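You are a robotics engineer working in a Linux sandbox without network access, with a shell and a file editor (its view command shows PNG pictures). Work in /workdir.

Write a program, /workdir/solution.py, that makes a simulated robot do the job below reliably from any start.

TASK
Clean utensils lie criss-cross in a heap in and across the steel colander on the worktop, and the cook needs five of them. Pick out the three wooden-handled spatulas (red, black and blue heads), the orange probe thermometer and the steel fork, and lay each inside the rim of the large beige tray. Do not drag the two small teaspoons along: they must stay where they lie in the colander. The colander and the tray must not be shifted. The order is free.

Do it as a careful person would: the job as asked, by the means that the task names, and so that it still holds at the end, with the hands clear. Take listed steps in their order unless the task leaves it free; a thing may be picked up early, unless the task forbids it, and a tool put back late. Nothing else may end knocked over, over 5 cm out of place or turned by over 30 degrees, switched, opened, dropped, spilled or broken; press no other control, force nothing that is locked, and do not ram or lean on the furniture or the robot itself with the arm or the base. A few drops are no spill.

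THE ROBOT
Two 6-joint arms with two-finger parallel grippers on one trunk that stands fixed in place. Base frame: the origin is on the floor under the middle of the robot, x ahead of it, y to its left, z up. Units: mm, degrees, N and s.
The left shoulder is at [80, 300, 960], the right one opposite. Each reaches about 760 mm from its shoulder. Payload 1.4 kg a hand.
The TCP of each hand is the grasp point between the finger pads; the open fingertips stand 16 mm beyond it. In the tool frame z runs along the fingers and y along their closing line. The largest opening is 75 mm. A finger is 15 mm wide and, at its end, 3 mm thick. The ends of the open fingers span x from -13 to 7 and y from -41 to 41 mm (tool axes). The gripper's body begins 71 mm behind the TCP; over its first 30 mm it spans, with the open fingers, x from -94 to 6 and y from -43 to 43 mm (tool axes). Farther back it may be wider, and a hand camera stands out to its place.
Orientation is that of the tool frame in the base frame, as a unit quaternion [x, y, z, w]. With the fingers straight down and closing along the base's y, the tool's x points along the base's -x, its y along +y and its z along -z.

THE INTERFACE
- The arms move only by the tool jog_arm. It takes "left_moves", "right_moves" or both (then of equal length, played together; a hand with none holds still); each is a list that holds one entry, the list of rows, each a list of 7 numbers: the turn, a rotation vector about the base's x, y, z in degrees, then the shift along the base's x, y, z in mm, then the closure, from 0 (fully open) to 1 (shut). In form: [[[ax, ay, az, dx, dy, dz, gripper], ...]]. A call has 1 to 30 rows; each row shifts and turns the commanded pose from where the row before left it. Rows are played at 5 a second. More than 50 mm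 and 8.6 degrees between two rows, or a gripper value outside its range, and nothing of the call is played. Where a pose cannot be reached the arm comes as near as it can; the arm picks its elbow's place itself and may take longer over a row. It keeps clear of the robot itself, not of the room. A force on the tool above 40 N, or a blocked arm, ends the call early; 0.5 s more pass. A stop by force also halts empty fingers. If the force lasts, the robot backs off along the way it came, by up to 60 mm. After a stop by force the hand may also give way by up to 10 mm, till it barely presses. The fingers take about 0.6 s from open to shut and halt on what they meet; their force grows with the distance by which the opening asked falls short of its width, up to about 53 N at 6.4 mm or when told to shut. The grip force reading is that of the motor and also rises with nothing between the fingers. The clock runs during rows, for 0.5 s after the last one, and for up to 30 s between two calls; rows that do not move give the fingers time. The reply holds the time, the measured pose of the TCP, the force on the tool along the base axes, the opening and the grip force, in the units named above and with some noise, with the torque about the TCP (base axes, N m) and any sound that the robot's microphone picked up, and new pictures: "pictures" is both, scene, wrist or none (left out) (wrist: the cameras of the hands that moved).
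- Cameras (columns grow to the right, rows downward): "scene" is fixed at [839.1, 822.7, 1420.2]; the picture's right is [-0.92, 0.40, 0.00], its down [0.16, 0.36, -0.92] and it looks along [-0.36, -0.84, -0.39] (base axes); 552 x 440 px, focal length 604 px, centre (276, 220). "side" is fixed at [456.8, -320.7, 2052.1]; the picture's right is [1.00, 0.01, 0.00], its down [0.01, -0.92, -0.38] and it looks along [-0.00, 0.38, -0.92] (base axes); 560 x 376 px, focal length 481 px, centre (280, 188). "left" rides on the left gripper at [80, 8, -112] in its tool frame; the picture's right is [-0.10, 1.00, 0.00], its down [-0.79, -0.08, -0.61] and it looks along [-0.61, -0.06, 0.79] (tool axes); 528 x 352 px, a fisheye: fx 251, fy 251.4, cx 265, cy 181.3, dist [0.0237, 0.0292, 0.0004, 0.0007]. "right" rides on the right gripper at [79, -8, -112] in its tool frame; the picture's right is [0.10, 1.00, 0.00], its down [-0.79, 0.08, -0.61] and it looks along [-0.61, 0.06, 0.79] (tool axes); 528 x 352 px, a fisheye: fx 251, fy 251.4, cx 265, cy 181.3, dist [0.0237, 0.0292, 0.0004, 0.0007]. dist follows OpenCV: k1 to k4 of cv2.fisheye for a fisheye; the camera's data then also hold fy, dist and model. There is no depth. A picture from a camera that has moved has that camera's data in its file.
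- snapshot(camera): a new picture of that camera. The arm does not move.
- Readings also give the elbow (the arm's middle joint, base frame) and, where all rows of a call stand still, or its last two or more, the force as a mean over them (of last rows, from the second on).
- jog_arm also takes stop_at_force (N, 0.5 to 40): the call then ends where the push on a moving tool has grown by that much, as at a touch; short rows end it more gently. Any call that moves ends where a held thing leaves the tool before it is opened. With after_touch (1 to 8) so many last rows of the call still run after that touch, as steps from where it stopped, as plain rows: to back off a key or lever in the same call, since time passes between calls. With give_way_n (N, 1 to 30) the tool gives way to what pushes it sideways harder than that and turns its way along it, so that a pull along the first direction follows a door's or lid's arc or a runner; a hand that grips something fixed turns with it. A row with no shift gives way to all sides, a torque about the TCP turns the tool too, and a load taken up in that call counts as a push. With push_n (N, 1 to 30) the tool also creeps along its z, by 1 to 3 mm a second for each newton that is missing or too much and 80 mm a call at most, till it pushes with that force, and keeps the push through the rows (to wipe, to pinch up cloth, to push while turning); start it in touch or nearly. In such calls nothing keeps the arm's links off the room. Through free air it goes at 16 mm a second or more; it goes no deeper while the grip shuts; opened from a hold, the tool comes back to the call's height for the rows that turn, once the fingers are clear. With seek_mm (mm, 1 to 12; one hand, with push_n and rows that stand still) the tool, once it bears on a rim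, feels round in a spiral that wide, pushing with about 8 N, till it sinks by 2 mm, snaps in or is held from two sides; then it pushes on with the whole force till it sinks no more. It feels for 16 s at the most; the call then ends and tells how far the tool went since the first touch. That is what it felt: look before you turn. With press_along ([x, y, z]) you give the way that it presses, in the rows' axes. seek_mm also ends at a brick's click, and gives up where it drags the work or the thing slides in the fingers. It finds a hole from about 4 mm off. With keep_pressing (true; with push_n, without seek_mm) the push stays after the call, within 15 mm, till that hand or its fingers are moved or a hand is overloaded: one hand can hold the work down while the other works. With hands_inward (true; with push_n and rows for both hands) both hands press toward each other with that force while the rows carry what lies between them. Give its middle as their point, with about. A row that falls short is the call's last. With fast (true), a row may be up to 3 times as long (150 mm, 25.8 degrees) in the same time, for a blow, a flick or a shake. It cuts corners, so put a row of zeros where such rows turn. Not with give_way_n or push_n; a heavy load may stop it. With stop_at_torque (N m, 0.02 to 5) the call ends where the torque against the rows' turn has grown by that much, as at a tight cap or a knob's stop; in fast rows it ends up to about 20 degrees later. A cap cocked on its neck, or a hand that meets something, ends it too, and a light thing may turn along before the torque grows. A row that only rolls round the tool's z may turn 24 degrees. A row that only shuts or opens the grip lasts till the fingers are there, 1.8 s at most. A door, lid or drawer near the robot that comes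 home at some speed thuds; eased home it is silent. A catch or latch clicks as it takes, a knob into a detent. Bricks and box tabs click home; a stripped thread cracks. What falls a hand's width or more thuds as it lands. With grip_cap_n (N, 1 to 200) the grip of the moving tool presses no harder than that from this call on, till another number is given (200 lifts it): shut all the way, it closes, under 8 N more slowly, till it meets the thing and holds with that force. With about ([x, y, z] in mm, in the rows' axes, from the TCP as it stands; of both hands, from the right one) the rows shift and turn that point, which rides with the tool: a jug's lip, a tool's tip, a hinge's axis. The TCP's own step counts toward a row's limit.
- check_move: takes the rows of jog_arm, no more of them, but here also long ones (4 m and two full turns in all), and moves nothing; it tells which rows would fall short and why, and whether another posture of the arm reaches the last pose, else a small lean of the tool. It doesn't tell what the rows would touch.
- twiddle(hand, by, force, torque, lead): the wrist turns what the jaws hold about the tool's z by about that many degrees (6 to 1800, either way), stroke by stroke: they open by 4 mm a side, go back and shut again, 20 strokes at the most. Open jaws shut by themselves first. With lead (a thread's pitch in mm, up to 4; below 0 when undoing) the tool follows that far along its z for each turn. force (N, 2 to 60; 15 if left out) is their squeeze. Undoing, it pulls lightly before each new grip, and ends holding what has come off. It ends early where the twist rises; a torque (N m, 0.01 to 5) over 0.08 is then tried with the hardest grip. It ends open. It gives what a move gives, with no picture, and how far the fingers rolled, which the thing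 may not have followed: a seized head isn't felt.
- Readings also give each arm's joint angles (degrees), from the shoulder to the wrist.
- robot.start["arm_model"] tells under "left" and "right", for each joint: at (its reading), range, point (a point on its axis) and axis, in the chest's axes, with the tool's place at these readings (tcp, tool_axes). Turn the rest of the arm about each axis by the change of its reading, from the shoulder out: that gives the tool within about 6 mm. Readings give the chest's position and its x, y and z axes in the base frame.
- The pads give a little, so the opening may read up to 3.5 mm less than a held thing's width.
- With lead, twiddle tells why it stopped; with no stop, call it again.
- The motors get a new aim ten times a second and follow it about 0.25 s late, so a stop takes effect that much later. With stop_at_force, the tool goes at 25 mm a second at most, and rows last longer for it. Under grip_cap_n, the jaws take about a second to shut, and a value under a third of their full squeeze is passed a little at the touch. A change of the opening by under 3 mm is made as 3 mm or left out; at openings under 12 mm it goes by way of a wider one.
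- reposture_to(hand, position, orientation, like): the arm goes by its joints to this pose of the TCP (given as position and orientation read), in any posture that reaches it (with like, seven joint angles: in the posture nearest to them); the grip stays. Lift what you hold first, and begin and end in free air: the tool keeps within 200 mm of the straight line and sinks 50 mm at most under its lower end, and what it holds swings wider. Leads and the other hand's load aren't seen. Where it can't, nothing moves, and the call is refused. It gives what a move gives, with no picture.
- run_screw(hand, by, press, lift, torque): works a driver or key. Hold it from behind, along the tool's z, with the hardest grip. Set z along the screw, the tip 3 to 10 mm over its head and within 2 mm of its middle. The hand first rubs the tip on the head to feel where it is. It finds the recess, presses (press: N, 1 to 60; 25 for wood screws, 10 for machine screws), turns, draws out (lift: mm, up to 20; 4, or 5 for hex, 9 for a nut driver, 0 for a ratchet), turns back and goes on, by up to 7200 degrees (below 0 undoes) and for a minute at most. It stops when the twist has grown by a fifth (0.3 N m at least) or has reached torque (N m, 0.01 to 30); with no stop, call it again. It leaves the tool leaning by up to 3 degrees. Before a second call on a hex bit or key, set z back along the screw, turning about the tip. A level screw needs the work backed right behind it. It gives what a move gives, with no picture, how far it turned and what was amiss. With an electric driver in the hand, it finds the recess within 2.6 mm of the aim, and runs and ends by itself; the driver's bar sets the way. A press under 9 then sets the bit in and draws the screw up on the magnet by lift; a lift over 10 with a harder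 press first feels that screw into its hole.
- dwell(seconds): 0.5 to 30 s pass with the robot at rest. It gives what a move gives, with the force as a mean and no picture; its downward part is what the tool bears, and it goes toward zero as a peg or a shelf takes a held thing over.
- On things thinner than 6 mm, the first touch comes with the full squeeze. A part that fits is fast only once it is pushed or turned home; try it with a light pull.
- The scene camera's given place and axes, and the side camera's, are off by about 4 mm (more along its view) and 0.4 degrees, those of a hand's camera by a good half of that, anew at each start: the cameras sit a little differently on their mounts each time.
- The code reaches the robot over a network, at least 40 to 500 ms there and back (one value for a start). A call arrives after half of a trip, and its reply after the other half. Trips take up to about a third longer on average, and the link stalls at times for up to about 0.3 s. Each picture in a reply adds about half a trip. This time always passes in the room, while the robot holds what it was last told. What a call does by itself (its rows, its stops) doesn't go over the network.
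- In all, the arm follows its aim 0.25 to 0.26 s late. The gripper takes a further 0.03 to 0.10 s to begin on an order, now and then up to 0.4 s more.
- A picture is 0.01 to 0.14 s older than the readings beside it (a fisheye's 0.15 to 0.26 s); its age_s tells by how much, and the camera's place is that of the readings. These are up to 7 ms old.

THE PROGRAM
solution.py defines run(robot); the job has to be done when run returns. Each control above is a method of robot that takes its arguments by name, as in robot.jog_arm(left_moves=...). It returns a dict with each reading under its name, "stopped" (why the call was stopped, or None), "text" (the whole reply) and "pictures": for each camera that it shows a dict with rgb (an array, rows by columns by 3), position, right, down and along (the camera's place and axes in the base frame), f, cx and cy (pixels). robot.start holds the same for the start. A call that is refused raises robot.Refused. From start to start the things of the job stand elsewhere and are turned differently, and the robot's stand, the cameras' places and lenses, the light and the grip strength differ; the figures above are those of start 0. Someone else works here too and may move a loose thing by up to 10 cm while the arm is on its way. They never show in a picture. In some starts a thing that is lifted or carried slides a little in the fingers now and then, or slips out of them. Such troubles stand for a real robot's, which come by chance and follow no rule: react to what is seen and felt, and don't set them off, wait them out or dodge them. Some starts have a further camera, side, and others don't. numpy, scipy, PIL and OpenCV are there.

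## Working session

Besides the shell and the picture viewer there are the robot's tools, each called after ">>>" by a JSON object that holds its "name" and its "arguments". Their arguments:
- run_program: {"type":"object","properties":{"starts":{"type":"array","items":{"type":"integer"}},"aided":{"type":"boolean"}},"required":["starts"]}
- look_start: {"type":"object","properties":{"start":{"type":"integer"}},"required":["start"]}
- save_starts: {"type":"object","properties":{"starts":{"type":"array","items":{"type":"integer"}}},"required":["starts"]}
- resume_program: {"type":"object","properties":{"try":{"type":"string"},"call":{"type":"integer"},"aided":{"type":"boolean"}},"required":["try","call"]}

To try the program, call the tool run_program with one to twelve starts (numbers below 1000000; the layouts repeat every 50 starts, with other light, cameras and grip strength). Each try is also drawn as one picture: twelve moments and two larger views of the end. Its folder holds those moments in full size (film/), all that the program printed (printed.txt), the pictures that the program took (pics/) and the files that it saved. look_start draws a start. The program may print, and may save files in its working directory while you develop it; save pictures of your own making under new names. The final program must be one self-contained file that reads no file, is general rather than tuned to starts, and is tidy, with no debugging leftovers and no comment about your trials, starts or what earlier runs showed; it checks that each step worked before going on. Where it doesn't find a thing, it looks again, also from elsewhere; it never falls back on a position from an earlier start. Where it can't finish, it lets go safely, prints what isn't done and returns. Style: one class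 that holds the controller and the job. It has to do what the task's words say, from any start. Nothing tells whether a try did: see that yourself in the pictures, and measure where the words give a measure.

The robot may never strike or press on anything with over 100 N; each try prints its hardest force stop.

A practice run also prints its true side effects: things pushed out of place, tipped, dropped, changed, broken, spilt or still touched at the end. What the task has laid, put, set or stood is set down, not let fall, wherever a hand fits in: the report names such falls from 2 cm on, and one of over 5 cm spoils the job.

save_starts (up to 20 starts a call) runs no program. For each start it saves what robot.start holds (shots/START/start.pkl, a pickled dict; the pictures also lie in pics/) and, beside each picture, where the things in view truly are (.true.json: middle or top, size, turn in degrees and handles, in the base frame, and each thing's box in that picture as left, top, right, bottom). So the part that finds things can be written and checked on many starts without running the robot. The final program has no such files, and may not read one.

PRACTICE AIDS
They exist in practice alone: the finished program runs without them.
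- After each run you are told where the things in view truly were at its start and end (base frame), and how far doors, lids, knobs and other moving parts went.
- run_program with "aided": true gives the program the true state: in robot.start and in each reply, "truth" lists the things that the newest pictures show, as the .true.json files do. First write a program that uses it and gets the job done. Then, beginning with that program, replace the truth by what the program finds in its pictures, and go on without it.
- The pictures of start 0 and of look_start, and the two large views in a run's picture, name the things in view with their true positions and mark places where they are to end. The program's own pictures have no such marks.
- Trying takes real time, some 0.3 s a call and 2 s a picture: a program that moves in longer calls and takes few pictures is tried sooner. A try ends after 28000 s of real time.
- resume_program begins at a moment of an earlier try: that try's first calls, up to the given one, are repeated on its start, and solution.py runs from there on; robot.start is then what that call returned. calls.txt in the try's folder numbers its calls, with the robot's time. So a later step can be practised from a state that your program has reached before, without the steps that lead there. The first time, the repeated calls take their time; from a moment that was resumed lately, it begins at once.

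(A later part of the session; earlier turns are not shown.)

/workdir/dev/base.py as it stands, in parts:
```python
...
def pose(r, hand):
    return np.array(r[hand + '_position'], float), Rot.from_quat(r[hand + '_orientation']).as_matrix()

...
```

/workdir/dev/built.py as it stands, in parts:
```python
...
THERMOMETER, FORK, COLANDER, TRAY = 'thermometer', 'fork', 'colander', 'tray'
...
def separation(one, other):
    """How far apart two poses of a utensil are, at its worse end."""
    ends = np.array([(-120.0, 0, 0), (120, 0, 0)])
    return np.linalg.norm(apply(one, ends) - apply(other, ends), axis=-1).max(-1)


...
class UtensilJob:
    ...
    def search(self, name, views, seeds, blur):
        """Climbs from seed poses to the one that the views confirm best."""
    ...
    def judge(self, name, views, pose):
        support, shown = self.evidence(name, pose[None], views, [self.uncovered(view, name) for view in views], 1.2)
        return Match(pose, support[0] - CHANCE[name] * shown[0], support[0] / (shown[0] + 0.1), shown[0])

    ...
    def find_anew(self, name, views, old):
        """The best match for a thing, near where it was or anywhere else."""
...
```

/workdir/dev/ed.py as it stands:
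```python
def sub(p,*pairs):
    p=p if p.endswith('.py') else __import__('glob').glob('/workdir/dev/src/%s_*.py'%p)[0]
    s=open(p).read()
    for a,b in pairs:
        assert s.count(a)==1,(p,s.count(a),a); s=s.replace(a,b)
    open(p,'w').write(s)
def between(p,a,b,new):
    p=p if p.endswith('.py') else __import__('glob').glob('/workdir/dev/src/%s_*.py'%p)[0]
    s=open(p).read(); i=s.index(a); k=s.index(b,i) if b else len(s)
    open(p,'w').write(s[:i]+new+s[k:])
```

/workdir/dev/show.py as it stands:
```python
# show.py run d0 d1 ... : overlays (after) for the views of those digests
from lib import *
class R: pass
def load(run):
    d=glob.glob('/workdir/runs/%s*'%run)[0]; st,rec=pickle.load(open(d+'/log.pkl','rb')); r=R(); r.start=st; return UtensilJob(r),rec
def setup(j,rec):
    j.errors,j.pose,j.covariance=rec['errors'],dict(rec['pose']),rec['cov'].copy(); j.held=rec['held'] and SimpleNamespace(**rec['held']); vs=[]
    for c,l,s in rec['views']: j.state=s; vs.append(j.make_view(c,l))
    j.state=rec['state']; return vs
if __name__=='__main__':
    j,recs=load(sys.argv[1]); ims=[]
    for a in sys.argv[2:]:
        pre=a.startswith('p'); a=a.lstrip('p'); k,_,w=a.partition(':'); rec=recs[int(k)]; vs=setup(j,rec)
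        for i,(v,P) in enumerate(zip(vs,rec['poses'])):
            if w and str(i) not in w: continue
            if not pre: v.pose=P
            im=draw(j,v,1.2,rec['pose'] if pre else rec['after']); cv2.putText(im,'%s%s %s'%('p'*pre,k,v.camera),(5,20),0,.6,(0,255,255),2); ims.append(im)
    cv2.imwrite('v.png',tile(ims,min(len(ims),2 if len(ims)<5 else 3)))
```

```bash
cd /workdir/dev; cat devtail.py lib.py; cat tplan.py tpl2.py tho2.py brief.py; ls /workdir/runs | tail -30
```

```text
import pickle, time, traceback
_N={'silicone spatula':RED,'turner':BLACK,'dough scraper':BLUE,'probe thermometer':THERMOMETER,'fork':FORK,'colander':COLANDER,'serving tray':TRAY}
np.set_printoptions(precision=1,suppress=True,linewidth=220)
def _hd(h):
    z=h[:3,2]; return 'u%.0f lean%.0f roll%.0f skew%.0f off%s'%(h[0,3]+PAD_DEPTH*z[0],np.degrees(np.arcsin(z[0])),np.degrees(np.arcsin(h[2,1])),np.degrees(np.arcsin(h[0,1])),(h[:3,3]+PAD_DEPTH*z)[1:])
class Dev(UtensilJob):
    def __init__(s,robot):
        s.f=open('log.txt','w'); s.rec=[]; s.moves=[]; s.t0=time.time(); s.truth={}; s.ncall=0
        outer=s
        class R:
            start=robot.start
            def __getattr__(r,k):
                if k=='Refused': return robot.Refused
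                def call(**a):
                    x=getattr(robot,k)(**a); outer.ncall+=1
                    for t in x.get('truth') or []: outer.truth[_N.get(t['name'],t['name'])]=t
                    return x
                return call
        super().__init__(R())
        if NOSIDE: s.fixed=['scene']
    def L(s,*a): print('[%d %.0f]'%(s.ncall,time.time()-s.t0),*a,file=s.f,flush=True)
    def jog(s,hand,steps,**o):
        try: super().jog(hand,steps,**o)
        finally:
            t=s.state['text']; F=np.array(s.state[hand+'_contact_force'])
            if s.state['stopped'] or 'short' in t or 'sound' in t or np.linalg.norm(F)>17: s.L('  JOG',hand,s.state['stopped'],F,[l for l in t.split('\n') if not l.startswith(('left_','right_','chest','time'))][:4])
    def persist(s,action,n):
        def spy():
            try: return action()
            except Exception as t: s.L('TROUBLE',s.target,str(t)[:150] if isinstance(t,RuntimeError) else traceback.format_exc()); raise
        return super().persist(spy,n)
    def set_aside(s): s.L('SET ASIDE'); super().set_aside()
    def follow(s,hand,corners,pace):
        q=s.joints(hand)
        try: super().follow(hand,corners,pace)
        finally: s.moves.append((s.ncall,hand,q,np.array(corners)[-1],s.joints(hand),pace,s.state['stopped'],'short' in s.state['text'],bool(s.held)))
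    def set_gap(s,hand,gap,*a):
        super().set_gap(hand,gap,*a); s.L('  gap',hand,gap,'->',s.gap(hand),s.state[hand+'_gripper_force'])
    def settle(s,hand,pose,*a,**k):
        n=s.ncall
        try: super().settle(hand,pose,*a,**k)
        finally: m=twist_between(s.tool(hand),s.eased(hand,pose[-1])); s.L('  settle',s.ncall-n,m[:3],np.degrees(m[3:]),'F',s.state[hand+'_contact_force'])
    def find_slip(s,v,e):
        c=super().find_slip(v,e); t=twist_between(np.eye(4),c); s.txt+=' pre'+s.terr()+(' SLIP%s'%np.r_[t[:3],np.degrees(t[3:])].round() if np.abs(t*[1,1,1,30,60,60]).max()>4 else ''); return c
    def locate(s,name,views,expected,wanted):
        old=s.judge(name,views,expected[name]) if name in expected else None; before=s.pose.get(name)
        r=super().locate(name,views,expected,wanted); now=s.pose.get(name)
        s.txt+=' %s%s%s%s'%(name[:3],'%.2f/%.1f'%(old.quality,old.shown) if old else '','' if now is before or s.held and s.held.name==name else ('LOST' if now is None else '>NEW%.2f(%s)'%(s.judge(name,views,now).quality,'' if before is None else round(np.linalg.norm((now-before)[:3,3]) if name==COLANDER else separation(now,before)))),'' if r else ('?' if r is None else '!!'))
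        return r
    def digest(s,views,wanted=()):
        s.txt=''; rec=dict(call=s.ncall,views=[(v.camera,v.lens,v.state) for v in views],wanted=list(wanted),errors=s.errors,pose=dict(s.pose),cov=s.covariance.copy(),held=s.held and dict(vars(s.held)),state=s.nopic(),truth=dict(s.truth))
        r=super().digest(views,wanted); rec.update(post=dict(errors=s.errors,pose=dict(s.pose),covariance=s.covariance.copy(),held=s.held and SimpleNamespace(**vars(s.held)),closure=dict(s.closure),lead=dict(s.lead),target=s.target,failures=dict(s.failures),spot=s.spot),after=dict(s.pose),poses=[v.pose for v in views]); s.rec.append(rec)
        s.L('D%d'%(len(s.rec)-1),''.join(v.camera[0] for v in views),s.txt,s.terr(),'| '+_hd(s.held.hold) if s.held else '')
        return r
    def terr(s):
        n=s.target; t=s.truth.get(n)
        if not t or n not in s.pose or COLANDER not in s.truth or s.in_tray(n): return ''
        P=s.pose[n]; off=s.pose[COLANDER][:3,3]-[0,0,62]-s.truth[COLANDER]['centre']; d=P[:3,:3].T@(P[:3,3]-off-t['centre'])
        return '{%.0f %.0f %.0f y%.0f t%.0f/%.0f}'%(*d,(np.degrees(np.arctan2(P[1,0],P[0,0]))-t['yaw']+180)%360-180,np.degrees(np.arccos(P[2,2])),t['tilt'])
    def nopic(s): return {k:v for k,v in s.state.items() if k not in('pictures','text','truth')}
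    def make_view(s,c,p):
        v=super().make_view(c,p); v.state=s.nopic(); return v
    def take(s,name,plan):
        s.L('TAKE',name,plan.hand,'w',plan.width,'cost %.1f'%plan.cost,_hd(plan.entry),'' if plan.meeting is None else (s.pose[name]-s.pose[TRAY])[:3,3].round()); super().take(name,plan)
    def lay(s,p):
        sl=invert(s.pose[TRAY])@p.slot; s.L('LAY cost %.1f piv %d'%(p.cost,p.pivot),'h%.0f'%((invert(p.slot)@p.pose@invert(s.held.hold@pivoted(p.pivot)))[2,3]+SHAPES[s.held.name][0].z0),sl[:3,3],'%.0f'%np.degrees(np.arctan2(sl[1,0],sl[0,0]))); super().lay(p)
def run(robot):
    if RESUME:
        import base64
        S=pickle.loads(base64.b64decode(RESUME)); robot.start['pictures']=S.pop('pictures'); st=dict(robot.start); robot.start.update(S.pop('state'))
    j=Dev(robot)
    try:
        if RESUME:
            vars(j).update(S); j.state=robot.dwell(seconds=.5); j.raise_arms=lambda:True; experiment(j)
        else: j.work()
        if EXTRA:
            keep=j.pose.pop(FORK,None); j.inspect(j.pose[COLANDER][:3,3]-[0,0,40],3,[FORK],230)
            if keep is not None: j.pose[FORK]=keep
    except Exception: j.L(traceback.format_exc()); print(traceback.format_exc()[-80:])
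    j.L('END',{n:(p[:3,3].round(),j.in_tray(n) if n in UTENSILS else '') for n,p in j.pose.items()})
    pickle.dump((robot.start,j.rec),open('log.pkl','wb')); pickle.dump(j.moves,open('moves.pkl','wb'))
import sys,time,pickle,glob,os; sys.path.insert(0,'/workdir/dev')
import truth
SRC=''.join(open(f).read() for f in sorted(glob.glob('/workdir/dev/src/*.py')))
open('/workdir/dev/built.py','w').write(SRC)
from built import *
np.set_printoptions(precision=2,suppress=True,linewidth=200)
NM={'red':RED,'blue':BLUE,'black':BLACK,'thermometer':THERMOMETER,'fork':FORK,'colander':COLANDER,'tray':TRAY}
def world(o):
    P={NM[k]:frame(p,R) for k,(p,R) in o.items()}
    if COLANDER in P: P[COLANDER]=P[COLANDER]@shift(z=62)
    if TRAY in P: P[TRAY]=P[TRAY]@shift(z=-11)
    return P
def err(a,b,name=None):
    if name==COLANDER: return np.linalg.norm(a[:3,3]-b[:3,3])
    e=np.array([[-120.,0,0],[120,0,0]]); d=np.linalg.norm(apply(a,e)-apply(b,e),axis=1).max()
    return min(d,np.linalg.norm(apply(a,e)-apply(b,-e),axis=1).max()) if name==TRAY else d
def draw(j,v,z=1.5,poses=None,dots=1):
    im=cv2.resize((255*(v.lens['rgb'][...,::-1]/255)**.75*(.6+.4*v.free[...,None])).astype(np.uint8),None,fx=z,fy=z,interpolation=cv2.INTER_CUBIC)
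    for n,P in (j.pose if poses is None else poses).items():
        for part in template(n,7):
            W,px,_=j.contour(v,part,P)
            for u in px[np.abs(px).max(1)<3000]: cv2.circle(im,tuple(np.round((u*z-.5)*8).astype(int)),6*dots,(0,255,0) if n!=FORK else (255,0,255),-1,cv2.LINE_AA,3)
    return im
def tile(ims,nc):
    h=max(i.shape[0] for i in ims); w=max(i.shape[1] for i in ims)
    ims=[cv2.copyMakeBorder(i,0,h-i.shape[0],0,w-i.shape[1],0) for i in ims]; ims+=[ims[0]*0]*(-len(ims)%nc)
    return np.vstack([np.hstack(ims[i:i+nc]) for i in range(0,len(ims),nc)])
from lib import *
from tg import hd,R
for s in map(int,sys.argv[1:]):
    st,o=truth.start(s); r=R(); r.start=st; j=UtensilJob(r); P=world(o); t=time.time(); out=[]
    if FORK not in P: P[FORK]=frame(P[COLANDER][:3,3]+[-20,13,-54])@turn('z',142.)@turn('y',-29.)
    if TRAY not in P or THERMOMETER not in P: print(s,'no truth'); continue
    j.pose={n:P[n] for n in P if n!=FORK}
    for n in (RED,BLACK,BLUE,THERMOMETER,FORK):
        j.pose[n]=P[n]; p=j.plan_pick(n)
        if not p: out.append(n[:3]+' NONE'); j.pose.pop(n); continue
        txt='%s %s%d c%.0f %s'%(n[:3],p.hand[0],p.width,p.cost,hd(p.entry)); bad=p.cost>18
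        for k in range(3):
            d=j.placement(p.hand,n,p.width,p.hold[None],np.zeros(1))
            if d and d.cost<HANDOVER_COST+3: break
            h=j.plan_handover(p.hand,n,p.hold,p.width)
            if not h or d and h.cost>d.cost: break
            out.append('@%.0f'%((j.tool(p.hand,h.meeting)@invert(p.hold))[0,3]-P[TRAY][0,3])); p=h; txt+=' => %s c%.0f %s'%(p.hand[0],p.cost,hd(p.hold)); bad|=p.cost>14
        if not d: out.append(txt+' NOPLACE'); j.pose.pop(n); continue
        txt+=' lay c%.0f piv%d'%(d.cost,d.pivot)
        out.append(txt if bad or d.cost>9 else n[:3]+'>'*k+'^'*int(abs(d.pivot)>16)+'h'*(p.width in(60,3.6)))
        j.pose[n]=d.slot@shift(z=-SHAPES[n][0].z0)
    print(s,' | '.join(out),'%.0fs'%(time.time()-t),flush=True)
from show import *
src=open('devtail.py').read(); exec(src[src.index('def _hd'):src.index('class Dev')])
for a in sys.argv[1:]:
    run,ks=a.split(':'); j,recs=load(run)
    for k in map(int,ks.split(',')):
        rec=recs[k]; setup(j,rec); vars(j).update(rec['post']); h=j.held
        for s in range(2):
            if not h:
                p=j.plan_pick(j.target); print(run,k,p and (p.hand,p.width,round(p.cost,1),_hd(p.entry))); continue
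            p=j.placement(h.hand,h.name,h.width,h.hold[None],np.zeros(1)); w=j.plan_handover(h.hand,h.name,h.hold,h.width)
            print(run,k,h.hand,_hd(h.hold),'| place',p and (round(p.cost,1),p.pivot,(invert(j.pose[TRAY])@p.slot)[:3,3]),'| swap',w and (round(w.cost,1),w.width,_hd(w.entry)),flush=True)
        if h: sl,c=j.slots(h.name); print('  slots',(c<10).sum(),c.min(),{n:(invert(j.pose[TRAY])@P)[:2,3].round() for n,P in j.pose.items() if n in UTENSILS}, j.pose[TRAY][:3,3])
import re,sys
from lib import SRC
import show, built, numpy as np
from show import *
src=open('devtail.py').read(); exec(src[src.index('def _hd'):src.index('class Dev')])
import inspect,textwrap
def variant(j,tilt,rolls,leans,top):
    s=textwrap.dedent(inspect.getsource(UtensilJob.meetings)).replace('self.rng.normal(0, 20, (2, count))',tilt)
    t=textwrap.dedent(inspect.getsource(UtensilJob.plan_meeting)).replace('(-20, 0, 20)',rolls).replace('np.arange(-20, 71, 10)',leans).replace('1000)]',top+')]').replace("    if not len(k):\n        return None\n    one","    print('reach',(slack>3).sum(),end=' ')\n    if not len(k):\n        return None\n    one").replace("    k = k[np.argsort(costs[k])]","    print('free',len(k),end=' '); k = k[np.argsort(costs[k])]")
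    g=dict(vars(built)); exec(s+t,g); j.meetings=g['meetings'].__get__(j); j.plan_meeting=g['plan_meeting'].__get__(j)
for a in sys.argv[1:]:
    run,ks=a.split(':'); j,recs=load(run)
    for k in map(int,ks.split(',')):
        rec=recs[k]; setup(j,rec); vars(j).update(rec['post']); h=j.held; print(run,k,h.hand,_hd(h.hold))
        for v in (('self.rng.normal(0, 20, (2, count))','(-20, 0, 20)','np.arange(-20, 71, 10)','1000'),('self.rng.normal(0, 45, (2, count))','(-20, 0, 20)','np.arange(-20, 71, 10)','1000'),('self.rng.normal(0, 45, (2, count))','(-30,-15,0,15,30)','np.arange(-30, 91, 10)','3000')):
            variant(j,*v)
            for g in GRIPS[h.name][:2]:
                w=j.plan_meeting(h.hand,h.name,h.hold,h.width,g); print('| grip',g.width,w and (round(w.cost,1),_hd(w.entry)[:22]),end=' || ')
            print()
import sys,re,glob
for a in sys.argv[1:]:
  for d in sorted(glob.glob('/workdir/runs/%s*'%a)):
    print('==',d.split('/')[-1]); last=None
    for l in open(d+'/log.txt'):
        l=l.rstrip()
        if 'settle' in l or ('gap' in l and ' 0 ->' not in l and 'TROUBLE' not in l): continue
        if re.match(r'\[\d+ \d+\] D',l):
            l=re.sub(r' (red|blu|bla|the|col|tra|for)(0\.[4-9]\d|1\.\d\d)/[\d.]+(?= |$)','',l); l=re.sub(r' \w\w\w-?[\d.]+/[\d.]+\?','',l)
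            if not re.search(r'NEW|!!|/[\d.]+ ',l) and '|' not in l: continue
        l=re.sub(r'^\[(\d+) \d+\]',r'\1',l); l=re.sub(r' +',' ',l).replace(' spatula','')
        if 'END' in l: l='END '+' '.join(re.findall(r'True|False',l))
        print(l[:190])
019_start322
019_start324
019_start327
019_start332
019_start345
019_start347
020_start304
020_start319
020_start330
020_start336
020_start339
020_start340
020_start344
020_start346
021_start336
022_start336
023_start336
024_start301
025_start308
025_start310
025_start314
025_start315
025_start321
025_start323
025_start325
025_start333
025_start335
025_start343
025_start348
025_start369
```

```bash
cd /workdir/dev; python p4.py && timeout 500 python tpl2.py 025_start343:29,32,40 025_start325:20 2>&1 | cut -c1-250; python brief.py 025_start343 | sed -n 1,90p | cut -c1-170
```

```text
025_start343 29 ('left', 3.6, np.float64(104.4), 'u48 lean23 roll-32 skew0 off[-0.47 -0.75]')
025_start343 29 ('left', 3.6, np.float64(54.9), 'u48 lean32 roll-32 skew0 off[-0.81 -1.33]')
025_start343 32 left u50 lean25 roll-30 skew-0 off[1.19 1.78] | place None | swap None
025_start343 32 left u50 lean25 roll-30 skew-0 off[1.19 1.78] | place None | swap None
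  slots 122 0.0 {'red spatula': array([  0., -81.]), 'blue spatula': array([-2., 75.]), 'black spatula': array([ 1., -1.]), 'thermometer': array([ 12., 351.])} [ 658.66 -189.4   908.79]
025_start343 40 left u26 lean40 roll20 skew-0 off[ 0.59 -0.81] | place None | swap (np.float64(37.7), 3.6, 'u89 lean-50 roll20 skew-0 off[-0.22 -0.6 ]')
025_start343 40 left u26 lean40 roll20 skew-0 off[ 0.59 -0.81] | place None | swap (np.float64(37.2), 3.6, 'u89 lean-50 roll0 skew-0 off[ 0.   -0.64]')
  slots 118 0.0 {'red spatula': array([  0., -81.]), 'blue spatula': array([-2., 75.]), 'black spatula': array([ 1., -0.]), 'thermometer': array([-123.,  138.])} [ 658.14 -189.62  908.68]
025_start325 20 ('right', 18, np.float64(22.4), 'u-82 lean78 roll-0 skew0 off[-0.   -0.61]')
025_start325 20 ('right', 18, np.float64(22.3), 'u-79 lean80 roll-0 skew0 off[-0.   -0.46]')
== 025_start343
21 D0 sslrlr red>NEW0.71() blu>NEW0.72() bla>NEW0.73() col>NEW0.70() tra>NEW0.53()
35 D2 lss the>NEW0.80()
36 TAKE red right w 18 cost 7.8 u-110 lean79 roll-0 skew0 off[-0. -0.6]
54 gap right 0 -> 17.4 52.2
59 D5 rss pre | u-110 lean79 roll-0 skew-0 off[-0.2 0.9]
64 D6 rss pre | u-112 lean79 roll-0 skew-0 off[-0.1 -0. ]
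64 LAY cost 3.5 piv 32 h7 [ 0. -80. 0.] -0
68 gap right 0 -> 17.6 10.8
88 TAKE black left w 60 cost 11.3 u92 lean-38 roll0 skew-0 off[-0. -0.9]
108 gap left 0 -> 59.4 52.1
113 D11 lss pre | u92 lean-38 roll-2 skew-0 off[-0.2 -0.5]
118 D12 lss pre | u92 lean-38 roll-2 skew0 off[-0.3 -0.4]
118 TAKE black right w 18 cost 13.0 u-65 lean10 roll0 skew0 off[ 0. -1.] [-137. 45. 133.]
125 D13 rss | u93 lean-38 roll-3 skew0 off[-0.1 -0.4]
131 D14 rss | u93 lean-38 roll-3 skew0 off[-0.2 -0.2]
137 gap right 0 -> 17.2 52.6
144 D15 rss pre | u-66 lean10 roll-0 skew-0 off[ 0.1 -1.4]
150 D16 rss pre | u-66 lean14 roll-0 skew0 off[-0.4 -1.3]
155 D17 rss pre | u-66 lean13 roll-0 skew0 off[-0.2 -1.9]
155 LAY cost 4.2 piv -24 h10 [0. 0. 0.] -0
159 gap right 0 -> 17.8 11.2
179 TAKE blue left w 18 cost 13.8 u1 lean-5 roll-39 skew0 off[-1.8 -2.2]
192 D21 lss the0.05/2.0!!
202 gap left 0 -> 19.4 52.1
207 D22 lss pre the0.07/2.0!! | u1 lean-7 roll-38 skew0 off[1. 1.]
213 D23 lss pre the-0.02/1.8!! | u1 lean-7 roll-39 skew-0 off[1.7 1.3]
213 TAKE blue right w 18 cost 14.5 u-109 lean30 roll20 skew0 off[ 0.3 -0.8] [-137. 80. 182.]
220 D24 rss the-0.02/1.8!! | u2 lean-7 roll-39 skew-0 off[1.7 1.4]
226 D25 rss the-0.02/1.8!! | u2 lean-7 roll-39 skew-0 off[1.6 1.3]
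232 gap right 0 -> 19.4 51.9
239 D26 rss pre the-0.02/1.8!! | u-109 lean30 roll20 skew0 off[ 0.5 -1.9]
244 D27 rss pre the-0.02/1.8!! | u-109 lean30 roll21 skew-0 off[ 1.1 -1.7]
244 LAY cost 4.3 piv 0 h12 [ 0. 76. 0.] -0
258 D28 rss the-0.02/1.6!!
270 D29 llss the>NEW0.80()
270 TAKE thermometer left w 3.6 cost 46.0 u49 lean25 roll-31 skew0 off[-0. -0.1]
292 gap left 0 -> 3.1 52.3
297 D32 lss pre | u50 lean25 roll-30 skew-0 off[1.2 1.8]
304 D33 lss pre | u51 lean25 roll-31 skew-0 off[1.6 2.4]
304 TAKE thermometer right w 3.6 cost 51.7 u89 lean-60 roll-20 skew-0 off[ 0.2 -0.5] [-214. 243. 190.]
312 D34 rss | u51 lean25 roll-31 skew-0 off[1.5 2.2]
318 D35 rss | u51 lean25 roll-30 skew-0 off[1.6 2.3]
322 gap right 0 -> 3.1 51.7
329 D36 rss pre | u90 lean-60 roll-21 skew-0 off[-0.2 -0.3]
334 D37 rss pre | u90 lean-60 roll-24 skew-0 off[-0.1 -0.3]
334 TAKE thermometer left w 3.6 cost 22.4 u25 lean40 roll20 skew0 off[ 0.3 -0.7] [-124. 137. 206.]
341 D38 lss | u90 lean-60 roll-25 skew0 off[-0.2 -0.4]
347 D39 lss | u91 lean-60 roll-24 skew0 off[-0.5 -0.2]
352 gap left 0 -> 3.1 52.1
359 D40 lss pre | u26 lean40 roll20 skew-0 off[ 0.6 -0.8]
359 SET ASIDE
389 D42 lllss for>NEW0.73()
389 TAKE fork left w 24 cost 10.1 u47 lean-64 roll1 skew0 off[-0. -1.1]
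402 D44 lss for0.20/0.7!!
409 gap left 0 -> 23.1 51.7
414 D45 lss pre for0.37/0.9 | u48 lean-64 roll-3 skew0 off[-0.8 -1.3]
419 D46 lss pre for0.26/1.1 | u46 lean-64 roll-5 skew0 off[-0.2 -0.2]
419 TAKE fork right w 10 cost 11.6 u-45 lean30 roll0 skew0 off[ 0. -0.9] [-155. 48. 261.]
426 D47 rss for0.36/1.0 | u46 lean-64 roll-5 skew0 off[-0.4 -0.4]
432 D48 rss for0.32/0.7 | u45 lean-64 roll-5 skew0 off[-0.4 -0.5]
437 gap right 0 -> 9.2 51.8
444 D49 rss pre | u-44 lean30 roll-1 skew-0 off[-0.2 -1.6]
449 D50 rss pre | u-42 lean30 roll-1 skew-0 off[ 0.5 -1.4]
449 LAY cost 1.8 piv 0 h13 [-42. 36. 0.] -0
460 JOG right stopped in row 3 (right hand): the arm was blocked (hand on something outside); the commanded pose is now the measured one [3.1 0.8 1.2] ["right joints allo
460 TROUBLE fork the right arm was stopped: stopped in row 3 (right hand): the arm was blocked (hand on something outside); the commanded pose is now the measured one
461 gap right 0 -> 9.0 51.7
466 D51 rss tra0.48/1.9>NEW0.70(13) bla0.06/1.2!! the0.32/1.0 pre | u-40 lean26 roll-0 skew1 off[-0.2 -0.4]
467 LAY cost 3.4 piv -8 h12 [-42. 40. 0.] -0
471 gap right 0 -> 9.7 11.1
492 D53 rrss for0.25/1.7!!
505 D54 rrrss for0.23/2.0!!
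522 D55 lllss for!!
537 D56 rrrss for!!
555 D57 rrrss the0.41/1.3>NEW0.68(348) for!!
570 D58 lllss for!!
582 D59 lllss for!!
595 D60 rrrss for!!
609 D61 lllss for!!
609 TROUBLE fork the fork was not found
619 D62 rrss the>NEW0.78()
619 TAKE thermometer right w 3.6 cost 6.7 u16 lean-40 roll-7 skew-0 off[ 0.1 -1.1]
638 gap right 0 -> 0.0 40.5
638 TROUBLE thermometer the fingers missed the thermometer
650 D65 rrss the>NEW0.75()
650 TAKE thermometer right w 33 cost 5.5 u-18 lean-41 roll-7 skew-0 off[ 0.3 -2.5]
670 gap right 0 -> 37.4 51.9
675 D68 rss pre the0.35/1.2 | u-18 lean-34 roll-6 skew-0 off[ 0.3 -2.2]
681 D69 rss pre | u-21 lean-38 roll-6 skew-1 off[-0.7 -3.6]
```

```bash
cd /workdir/dev; grep -n "D19\|D20\|D21\|D22" /workdir/runs/025_start343/log.txt | cut -c1-200 | head; cat show.py; grep -n "the" /workdir/runs/025_start333/log.txt | cut -c1-190 | sed -n 1,30p
```

```text
45:[179 1075] D19 lss  col0.71/1.9 tra0.69/0.9 red0.78/0.7 blu0.84/2.2 bla0.79/1.0 the0.56/1.7  
48:[186 1127] D20 lss  col0.68/1.8 tra0.73/1.2 red0.73/0.8 blu0.77/2.4 bla0.80/1.2 the0.43/2.3  
49:[192 1146] D21 lss  col0.58/1.7 tra0.73/1.2 red0.78/0.7 blu0.79/2.0 bla0.81/1.2 the0.05/2.0!!  
52:[207 1205] D22 lss  col0.58/1.7 tra0.74/1.2 red0.79/0.8 pre blu0.82/1.5 bla0.81/1.2 the0.07/2.0!!  | u1 lean-7 roll-38 skew0 off[1. 1.]
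# show.py run d0 d1 ... : overlays (after) for the views of those digests
from lib import *
class R: pass
def load(run):
    d=glob.glob('/workdir/runs/%s*'%run)[0]; st,rec=pickle.load(open(d+'/log.pkl','rb')); r=R(); r.start=st; return UtensilJob(r),rec
def setup(j,rec):
    j.errors,j.pose,j.covariance=rec['errors'],dict(rec['pose']),rec['cov'].copy(); j.held=rec['held'] and SimpleNamespace(**rec['held']); vs=[]
    for c,l,s in rec['views']: j.state=s; vs.append(j.make_view(c,l))
    j.state=rec['state']; return vs
if __name__=='__main__':
    j,recs=load(sys.argv[1]); ims=[]
    for a in sys.argv[2:]:
        pre=a.startswith('p'); a=a.lstrip('p'); k,_,w=a.partition(':'); rec=recs[int(k)]; vs=setup(j,rec)
        for i,(v,P) in enumerate(zip(vs,rec['poses'])):
            if w and str(i) not in w: continue
            if not pre: v.pose=P
            im=draw(j,v,1.2,rec['pose'] if pre else rec['after']); cv2.putText(im,'%s%s %s'%('p'*pre,k,v.camera),(5,20),0,.6,(0,255,255),2); ims.append(im)
    cv2.imwrite('v.png',tile(ims,min(len(ims),2 if len(ims)<5 else 3)))
3:[35 283] D2 lss  col0.70/1.3 tra0.61/1.1 red0.74/2.6 blu0.80/1.7 bla0.76/2.0 the>NEW0.99()  
6:[44 351] D3 rss  col0.72/1.4 tra0.64/1.4 red0.71/2.3 blu0.79/1.7 bla0.78/2.3 the0.82/1.2  
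7:[50 371] D4 rss  col0.71/1.5 tra0.64/1.4 red0.73/2.1 blu0.77/1.8 bla0.78/2.3 the0.78/1.2  
10:[61 422] D5 rss  col0.67/1.3 tra0.63/1.4 pre red0.66/2.4 blu0.77/1.9 bla0.78/2.4 the0.81/1.4  | u-85 lean79 roll-0 skew0 off[ 0.3 -1. ]
11:[66 467] D6 rss  col0.65/1.6 tra0.65/1.9 pre red0.72/1.9 blu0.82/1.8 bla0.77/1.9 the0.85/1.3  | u-85 lean79 roll-0 skew0 off[ 0.1 -1.2]
18:[83 567] D7 rss  col0.73/1.4 tra0.73/1.9 red0.85/2.0 blu0.81/1.8 bla0.74/1.6 the0.84/1.3  
19:[90 608] D8 lss  col0.73/1.7 tra0.70/1.0 red0.75/0.8 blu0.83/2.2 bla0.76/2.0 the0.88/1.7  
22:[100 669] D9 lss  col0.66/1.6 tra0.74/1.5 red0.69/1.5 blu0.83/2.1 bla0.79/2.2 the0.83/1.6  
23:[106 687] D10 lss  col0.64/1.6 tra0.77/1.5 red0.71/1.5 blu0.82/2.1 bla0.79/2.1 the0.75/1.5  
26:[116 736] D11 lss  col0.66/1.5 tra0.74/1.5 red0.73/1.4 blu0.81/2.0 pre bla0.75/1.7 the0.85/1.4  | u43 lean-16 roll34 skew-0 off[-1.5 -1.4]
27:[121 773] D12 lss  col0.76/1.7 tra0.71/1.6 red0.76/1.9 blu0.81/2.0 pre bla0.72/1.4 the0.84/1.7  | u43 lean-16 roll33 skew-1 off[-1.4 -0.9]
30:[128 811] D13 rss  col0.63/2.2 tra0.72/1.6 red0.76/1.4 blu0.81/1.9 bla0.76/1.4 the0.84/1.6  | u43 lean-16 roll33 skew-0 off[-1.5 -0.7]
31:[134 836] D14 rss  col0.64/2.1 tra0.73/1.6 red0.76/1.4 blu0.81/1.9 bla0.78/1.2 the0.86/1.6  | u44 lean-16 roll33 skew-0 off[-1.5 -0.5]
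35:[149 927] D15 rss  col0.58/2.3 tra0.71/1.7 red0.77/1.4 blu0.82/2.0 pre bla0.74/1.4 the0.82/1.6  | u-109 lean40 roll0 skew0 off[ 0.3 -1.1]
36:[154 958] D16 rss  col0.64/2.1 tra0.72/2.1 red0.76/1.7 blu0.81/2.2 pre bla0.78/1.2 the0.85/1.6  | u-109 lean40 roll-0 skew0 off[ 1.  -0.7]
42:[167 1023] D17 rss  col0.71/2.0 tra0.71/1.9 red0.82/1.9 blu0.80/2.9 bla0.85/2.0 the0.77/1.9  
44:[175 1066] D18 lss  col0.74/1.8 tra0.71/1.1 red0.74/0.8 blu0.85/2.2 bla0.76/1.1 the0.91/1.7  
47:[184 1132] D19 rss  col0.65/2.0 tra0.72/1.1 red0.77/1.5 blu0.76/2.5 bla0.77/1.1 the0.85/2.0  
48:[190 1150] D20 rss  col0.59/2.0 tra0.73/1.1 red0.75/1.3 blu0.82/2.2 bla0.78/1.2 the0.79/1.7  
51:[202 1194] D21 rss  col0.63/2.0 tra0.72/1.1 red0.76/1.4 pre blu0.70/2.5 bla0.78/1.3 the-0.02/1.7!!  | u-107 lean80 roll0 skew0 off[ 0.5 -1.2]
52:[207 1229] D22 rss  col0.72/2.2 tra0.73/1.9 red0.81/2.1 pre blu0.62/2.5 bla0.81/1.7 the0.03/2.4!!  | u-107 lean80 roll-0 skew0 off[ 0.7 -0.8]
59:[224 1330] D23 rss  col0.77/1.6 tra0.75/1.9 red0.84/2.2 blu0.81/1.8 bla0.85/2.3 the0.03/1.8!!  
60:[235 1396] D24 llss  col0.79/3.1 tra0.74/2.8 red0.77/3.3 blu0.75/2.7 bla0.81/3.1 the>NEW0.80()  
61:[235 1399] TAKE thermometer left w 3.6 cost 20.6 u44 lean21 roll-45 skew0 off[-0.9 -0.9] 
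63:[243 1457] D25 lss  col0.58/1.6 tra0.73/1.1 red0.76/0.8 blu0.71/1.0 bla0.76/1.0 the0.79/2.3  
64:[249 1475] D26 lss  col0.57/1.7 tra0.75/0.9 red0.75/0.8 blu0.71/1.1 bla0.77/1.2 the0.77/2.1  
67:[258 1512] D27 lss  col0.59/1.7 tra0.75/0.9 red0.75/0.7 blu0.71/1.1 bla0.77/1.2 pre the0.75/2.1  | u44 lean21 roll-45 skew-0 off[-0.9 -0.2]
68:[263 1545] D28 lss  col0.62/2.6 tra0.71/1.5 red0.77/1.6 blu0.70/0.9 bla0.77/1.4 pre the0.64/1.7  | u43 lean21 roll-44 skew-0 off[-0.5  0.2]
69:[263 1545] TAKE thermometer right w 33 cost 18.3 u-30 lean30 roll20 skew0 off[ 0.3 -0.8] [-94. 104. 168.]
71:[270 1582] D29 rss  col0.74/2.1 tra0.71/1.5 red0.76/1.6 blu0.75/1.4 bla0.78/1.4 the0.81/2.0  | u45 lean21 roll-45 skew-0 off[-0.5  0.7]
```

```bash
cd /workdir/dev; timeout 200 python show.py 025_start343 2:0 19:0 20:0 21:0 19:2 21:2; grep -n -i "thermo" /workdir/runs/025_start343/*.txt | grep -v log.txt | head -8 | cut -c1-250; ls /workdir/runs/025_start343 /workdir/runs/025_start333
```

```text
/workdir/runs/025_start343/printed.txt:3:Setback: the fingers missed the thermometer
/workdir/runs/025_start333:
calls.txt
film
film.png
log.pkl
log.txt
moves.pkl
pics
printed.txt
solution.py

/workdir/runs/025_start343:
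calls.txt
film
film.png
log.pkl
log.txt
moves.pkl
pics
printed.txt
solution.py
```

View /workdir/dev/v.png

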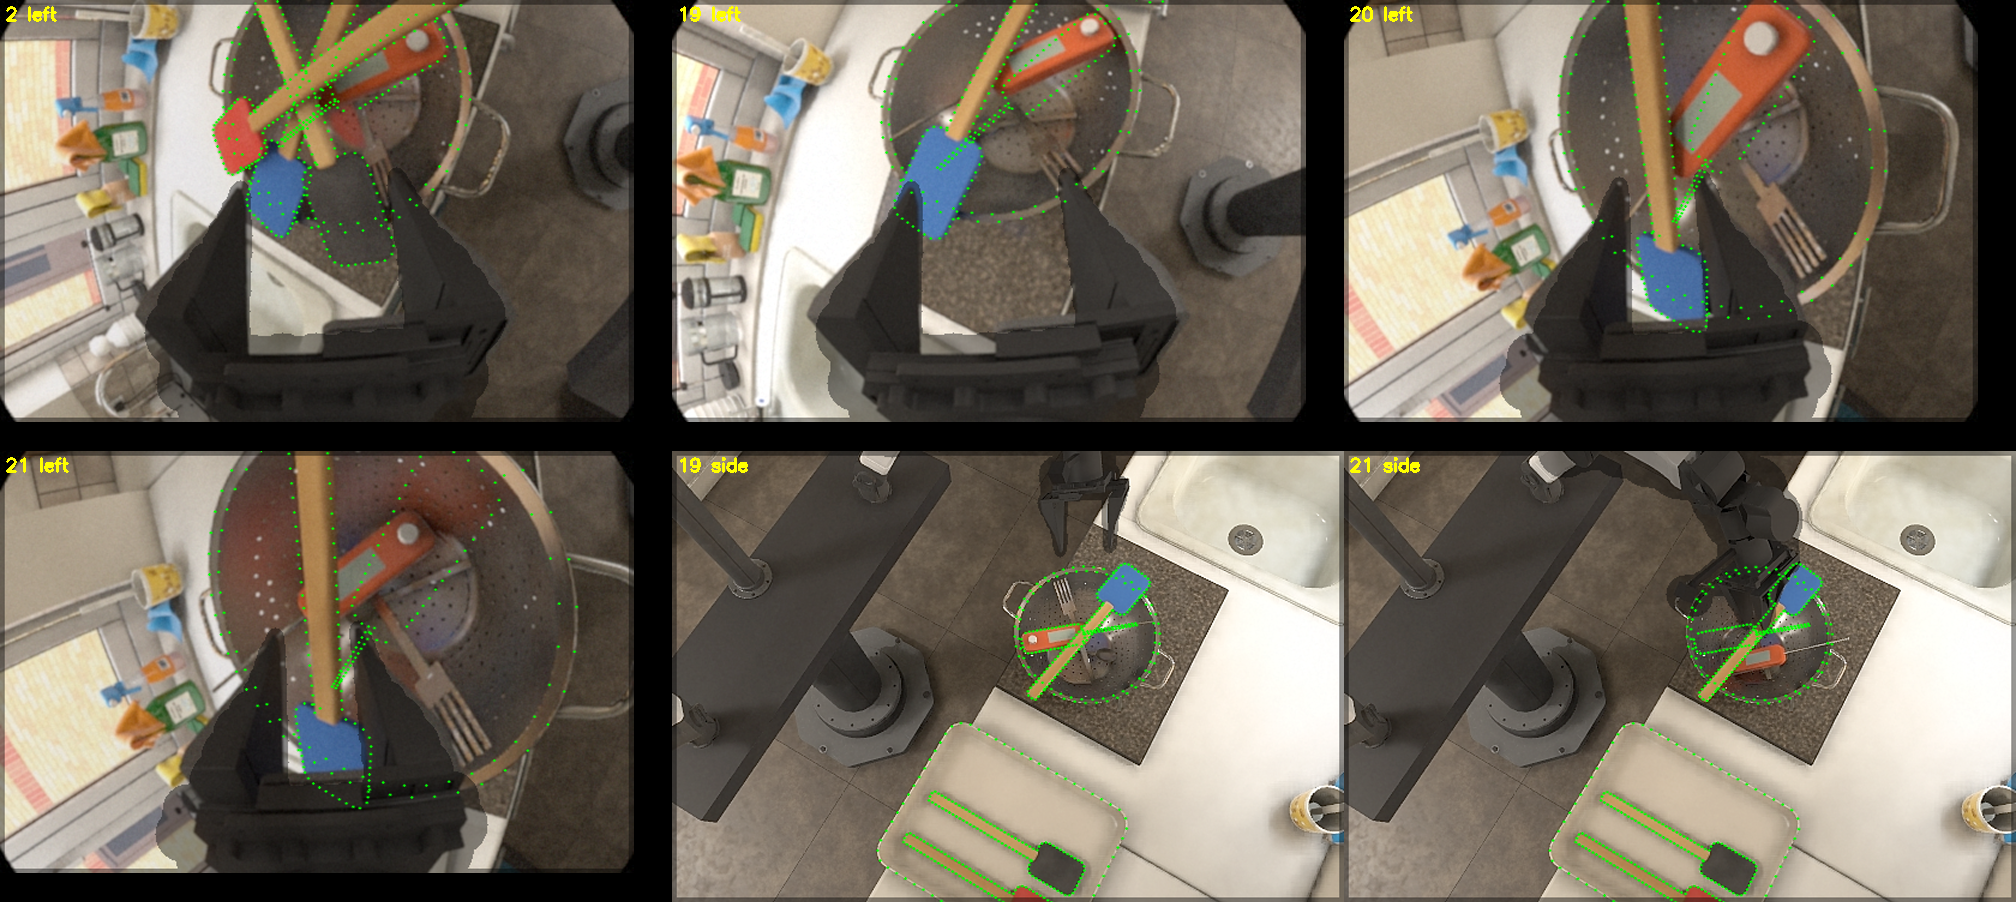

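```bash
cd /workdir/dev; cat > x4.py <<'EOF'
from show import *
import re
for run in sorted(glob.glob('/workdir/runs/0[12][0-9]_start3*')):
    try: t=open(run+'/log.txt').read()
    except Exception: continue
    q=[float(m) for m in re.findall(r' the(\d\.\d\d)/[12]\.\d',t)]
    low=[(l.split()[2],re.search(r' the(\d\.\d\d)/',l).group(1)) for l in t.split('\n') if re.search(r' the0\.[2-6]\d/[12]\.\d ',l) and '|' not in l and float(re.search(r' the(\d\.\d\d)/',l).group(1))<0.66]
    if q: print(run[-12:],np.percentile(q,[10,50]),low[:8])
j,recs=load('025_start343')
for k in (2,8,9,10,11,18,19):
    rec=recs[k]; vs=setup(j,rec)
    for v,P in zip(vs,rec['poses']): v.pose=P
    j.pose=dict(rec['after']); old=j.judge(THERMOMETER,vs,j.pose[THERMOMETER]); new=j.find_anew(THERMOMETER,vs,old)
    print(k,rec['wanted'],'old %.2f %.2f new %.2f %.2f'%(old.quality,old.score,new.quality,new.score),separation(old.pose,new.pose), old.pose[:3,0],new.pose[:3,0],(new.pose-old.pose)[:3,3])
EOF
timeout 500 python x4.py
```

```text
018_start300 [0.62 0.81] [('D25', '0.63'), ('D26', '0.47')]
018_start301 [0.49 0.67] [('D3', '0.62'), ('D4', '0.61'), ('D7', '0.48'), ('D8', '0.61'), ('D10', '0.54'), ('D21', '0.41'), ('D22', '0.48')]
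018_start302 [0.52 0.8 ] [('D4', '0.57'), ('D9', '0.64'), ('D10', '0.61'), ('D22', '0.41')]
018_start303 [0.51 0.73] [('D12', '0.61'), ('D17', '0.58'), ('D18', '0.60'), ('D23', '0.51'), ('D24', '0.31')]
018_start305 [0.58 0.79] [('D10', '0.65'), ('D21', '0.61'), ('D22', '0.49')]
018_start306 [0.65 0.82] [('D22', '0.59')]
018_start307 [0.47 0.74] [('D7', '0.54'), ('D8', '0.65'), ('D9', '0.47'), ('D10', '0.52'), ('D17', '0.55')]
018_start309 [0.28 0.5 ] [('D3', '0.45'), ('D4', '0.50'), ('D7', '0.50'), ('D8', '0.57'), ('D9', '0.46'), ('D10', '0.38'), ('D13', '0.26'), ('D14', '0.51')]
019_start311 [0.09 0.51] [('D3', '0.50'), ('D4', '0.41'), ('D7', '0.51'), ('D45', '0.27')]
019_start320 [0.44 0.67] [('D7', '0.61'), ('D9', '0.54'), ('D17', '0.59'), ('D25', '0.59')]
019_start322 [0.56 0.7 ] [('D10', '0.63'), ('D15', '0.64'), ('D22', '0.51')]
019_start324 [0.38 0.71] [('D3', '0.46'), ('D4', '0.53')]
019_start327 [0.55 0.74] [('D9', '0.62'), ('D10', '0.63'), ('D26', '0.36'), ('D27', '0.45')]
019_start332 [0.4 0.6] [('D3', '0.52'), ('D4', '0.51'), ('D15', '0.57'), ('D16', '0.51')]
019_start345 [0.49 0.71] [('D4', '0.61'), ('D15', '0.56'), ('D16', '0.58'), ('D21', '0.54'), ('D22', '0.44')]
019_start347 [0.53 0.78] [('D34', '0.58')]
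020_start304 [0.6  0.79] [('D22', '0.49'), ('D23', '0.57')]
020_start319 [0.54 0.72] [('D4', '0.64'), ('D7', '0.60'), ('D17', '0.59'), ('D31', '0.64'), ('D33', '0.64'), ('D34', '0.53')]
020_start330 [0.55 0.77] [('D25', '0.47'), ('D26', '0.57')]
020_start336 [0.48 0.67] [('D3', '0.49'), ('D4', '0.49'), ('D11', '0.56'), ('D12', '0.54'), ('D31', '0.59'), ('D56', '0.59')]
020_start339 [0.57 0.73] [('D22', '0.52'), ('D23', '0.55')]
020_start340 [0.5  0.56] [('D8', '0.54'), ('D17', '0.55'), ('D18', '0.58'), ('D19', '0.51'), ('D20', '0.49'), ('D23', '0.54')]
020_start344 [0.62 0.74] [('D15', '0.63'), ('D21', '0.57'), ('D22', '0.60')]
020_start346 [0.64 0.8 ] [('D21', '0.64'), ('D22', '0.63')]
023_start336 [0.83 0.85] []
024_start301 [0.56 0.72] [('D18', '0.53'), ('D19', '0.58')]
025_start308 [0.54 0.81] [('D4', '0.55'), ('D8', '0.50'), ('D23', '0.65'), ('D26', '0.55')]
025_start310 [0.61 0.73] [('D14', '0.64'), ('D25', '0.62'), ('D26', '0.38')]
025_start314 [0.56 0.68] [('D4', '0.42'), ('D9', '0.62'), ('D10', '0.62'), ('D17', '0.65'), ('D23', '0.63'), ('D25', '0.47'), ('D26', '0.62')]
025_start315 [0.44 0.61] [('D3', '0.62'), ('D4', '0.59'), ('D8', '0.61'), ('D10', '0.44'), ('D11', '0.51'), ('D18', '0.54'), ('D19', '0.57'), ('D20', '0.64')]
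025_start321 [0.6  0.74] [('D4', '0.65'), ('D26', '0.39'), ('D27', '0.40')]
025_start323 [0.65 0.69] []
025_start325 [0.57 0.7 ] [('D4', '0.64'), ('D20', '0.61'), ('D33', '0.54'), ('D34', '0.57')]
025_start333 [0.74 0.84] []
025_start335 [0.63 0.81] [('D25', '0.46'), ('D26', '0.57')]
025_start343 [0.53 0.7 ] [('D4', '0.62'), ('D8', '0.62'), ('D18', '0.53'), ('D19', '0.56'), ('D20', '0.43'), ('D42', '0.62'), ('D43', '0.63'), ('D53', '0.62')]
025_start348 [0.67 0.84] [('D23', '0.41')]
025_start369 [0.64 0.77] [('D34', '0.51')]
2 ['black spatula', 'thermometer', 'tray', 'blue spatula', 'colander', 'red spatula'] old 0.77 0.74 new 0.91 0.93 120.71306697737451 [ 0.7   0.65 -0.3 ] [0.7  0.65 0.28] [-1.42  0.45 50.32]
8 ['black spatula', 'thermometer', 'tray', 'blue spatula', 'colander', 'red spatula'] old 0.64 0.81 new 0.93 1.42 71.56592407608984 [ 0.69  0.65 -0.31] [0.76 0.65 0.02] [ 5.82 -2.39 30.17]
9 [] old 0.68 0.62 new 0.91 1.07 67.18267623199777 [ 0.69  0.66 -0.3 ] [0.78 0.63 0.01] [ 6.12 -3.27 27.27]
10 [] old 0.67 0.49 new 0.81 0.65 10.890383279383405 [ 0.68  0.67 -0.3 ] [ 0.7   0.68 -0.22] [-3.46  1.08  0.12]
11 ['black spatula', 'tray'] old 0.66 0.53 new 0.94 0.78 44.92578700726764 [ 0.67  0.69 -0.28] [ 0.74  0.67 -0.1 ] [ 5.82 -2.41 19.91]
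18 ['black spatula', 'tray'] old 0.53 0.63 new 0.84 1.26 73.804094992692 [ 0.66  0.69 -0.29] [0.76 0.64 0.03] [ 7.06 -5.15 31.37]
19 ['black spatula', 'thermometer', 'tray', 'blue spatula', 'colander', 'red spatula'] old 0.55 0.58 new 0.94 1.24 69.85902219978556 [ 0.66  0.69 -0.29] [ 0.76  0.65 -0.  ] [ 8.23 -5.2  31.32]
```

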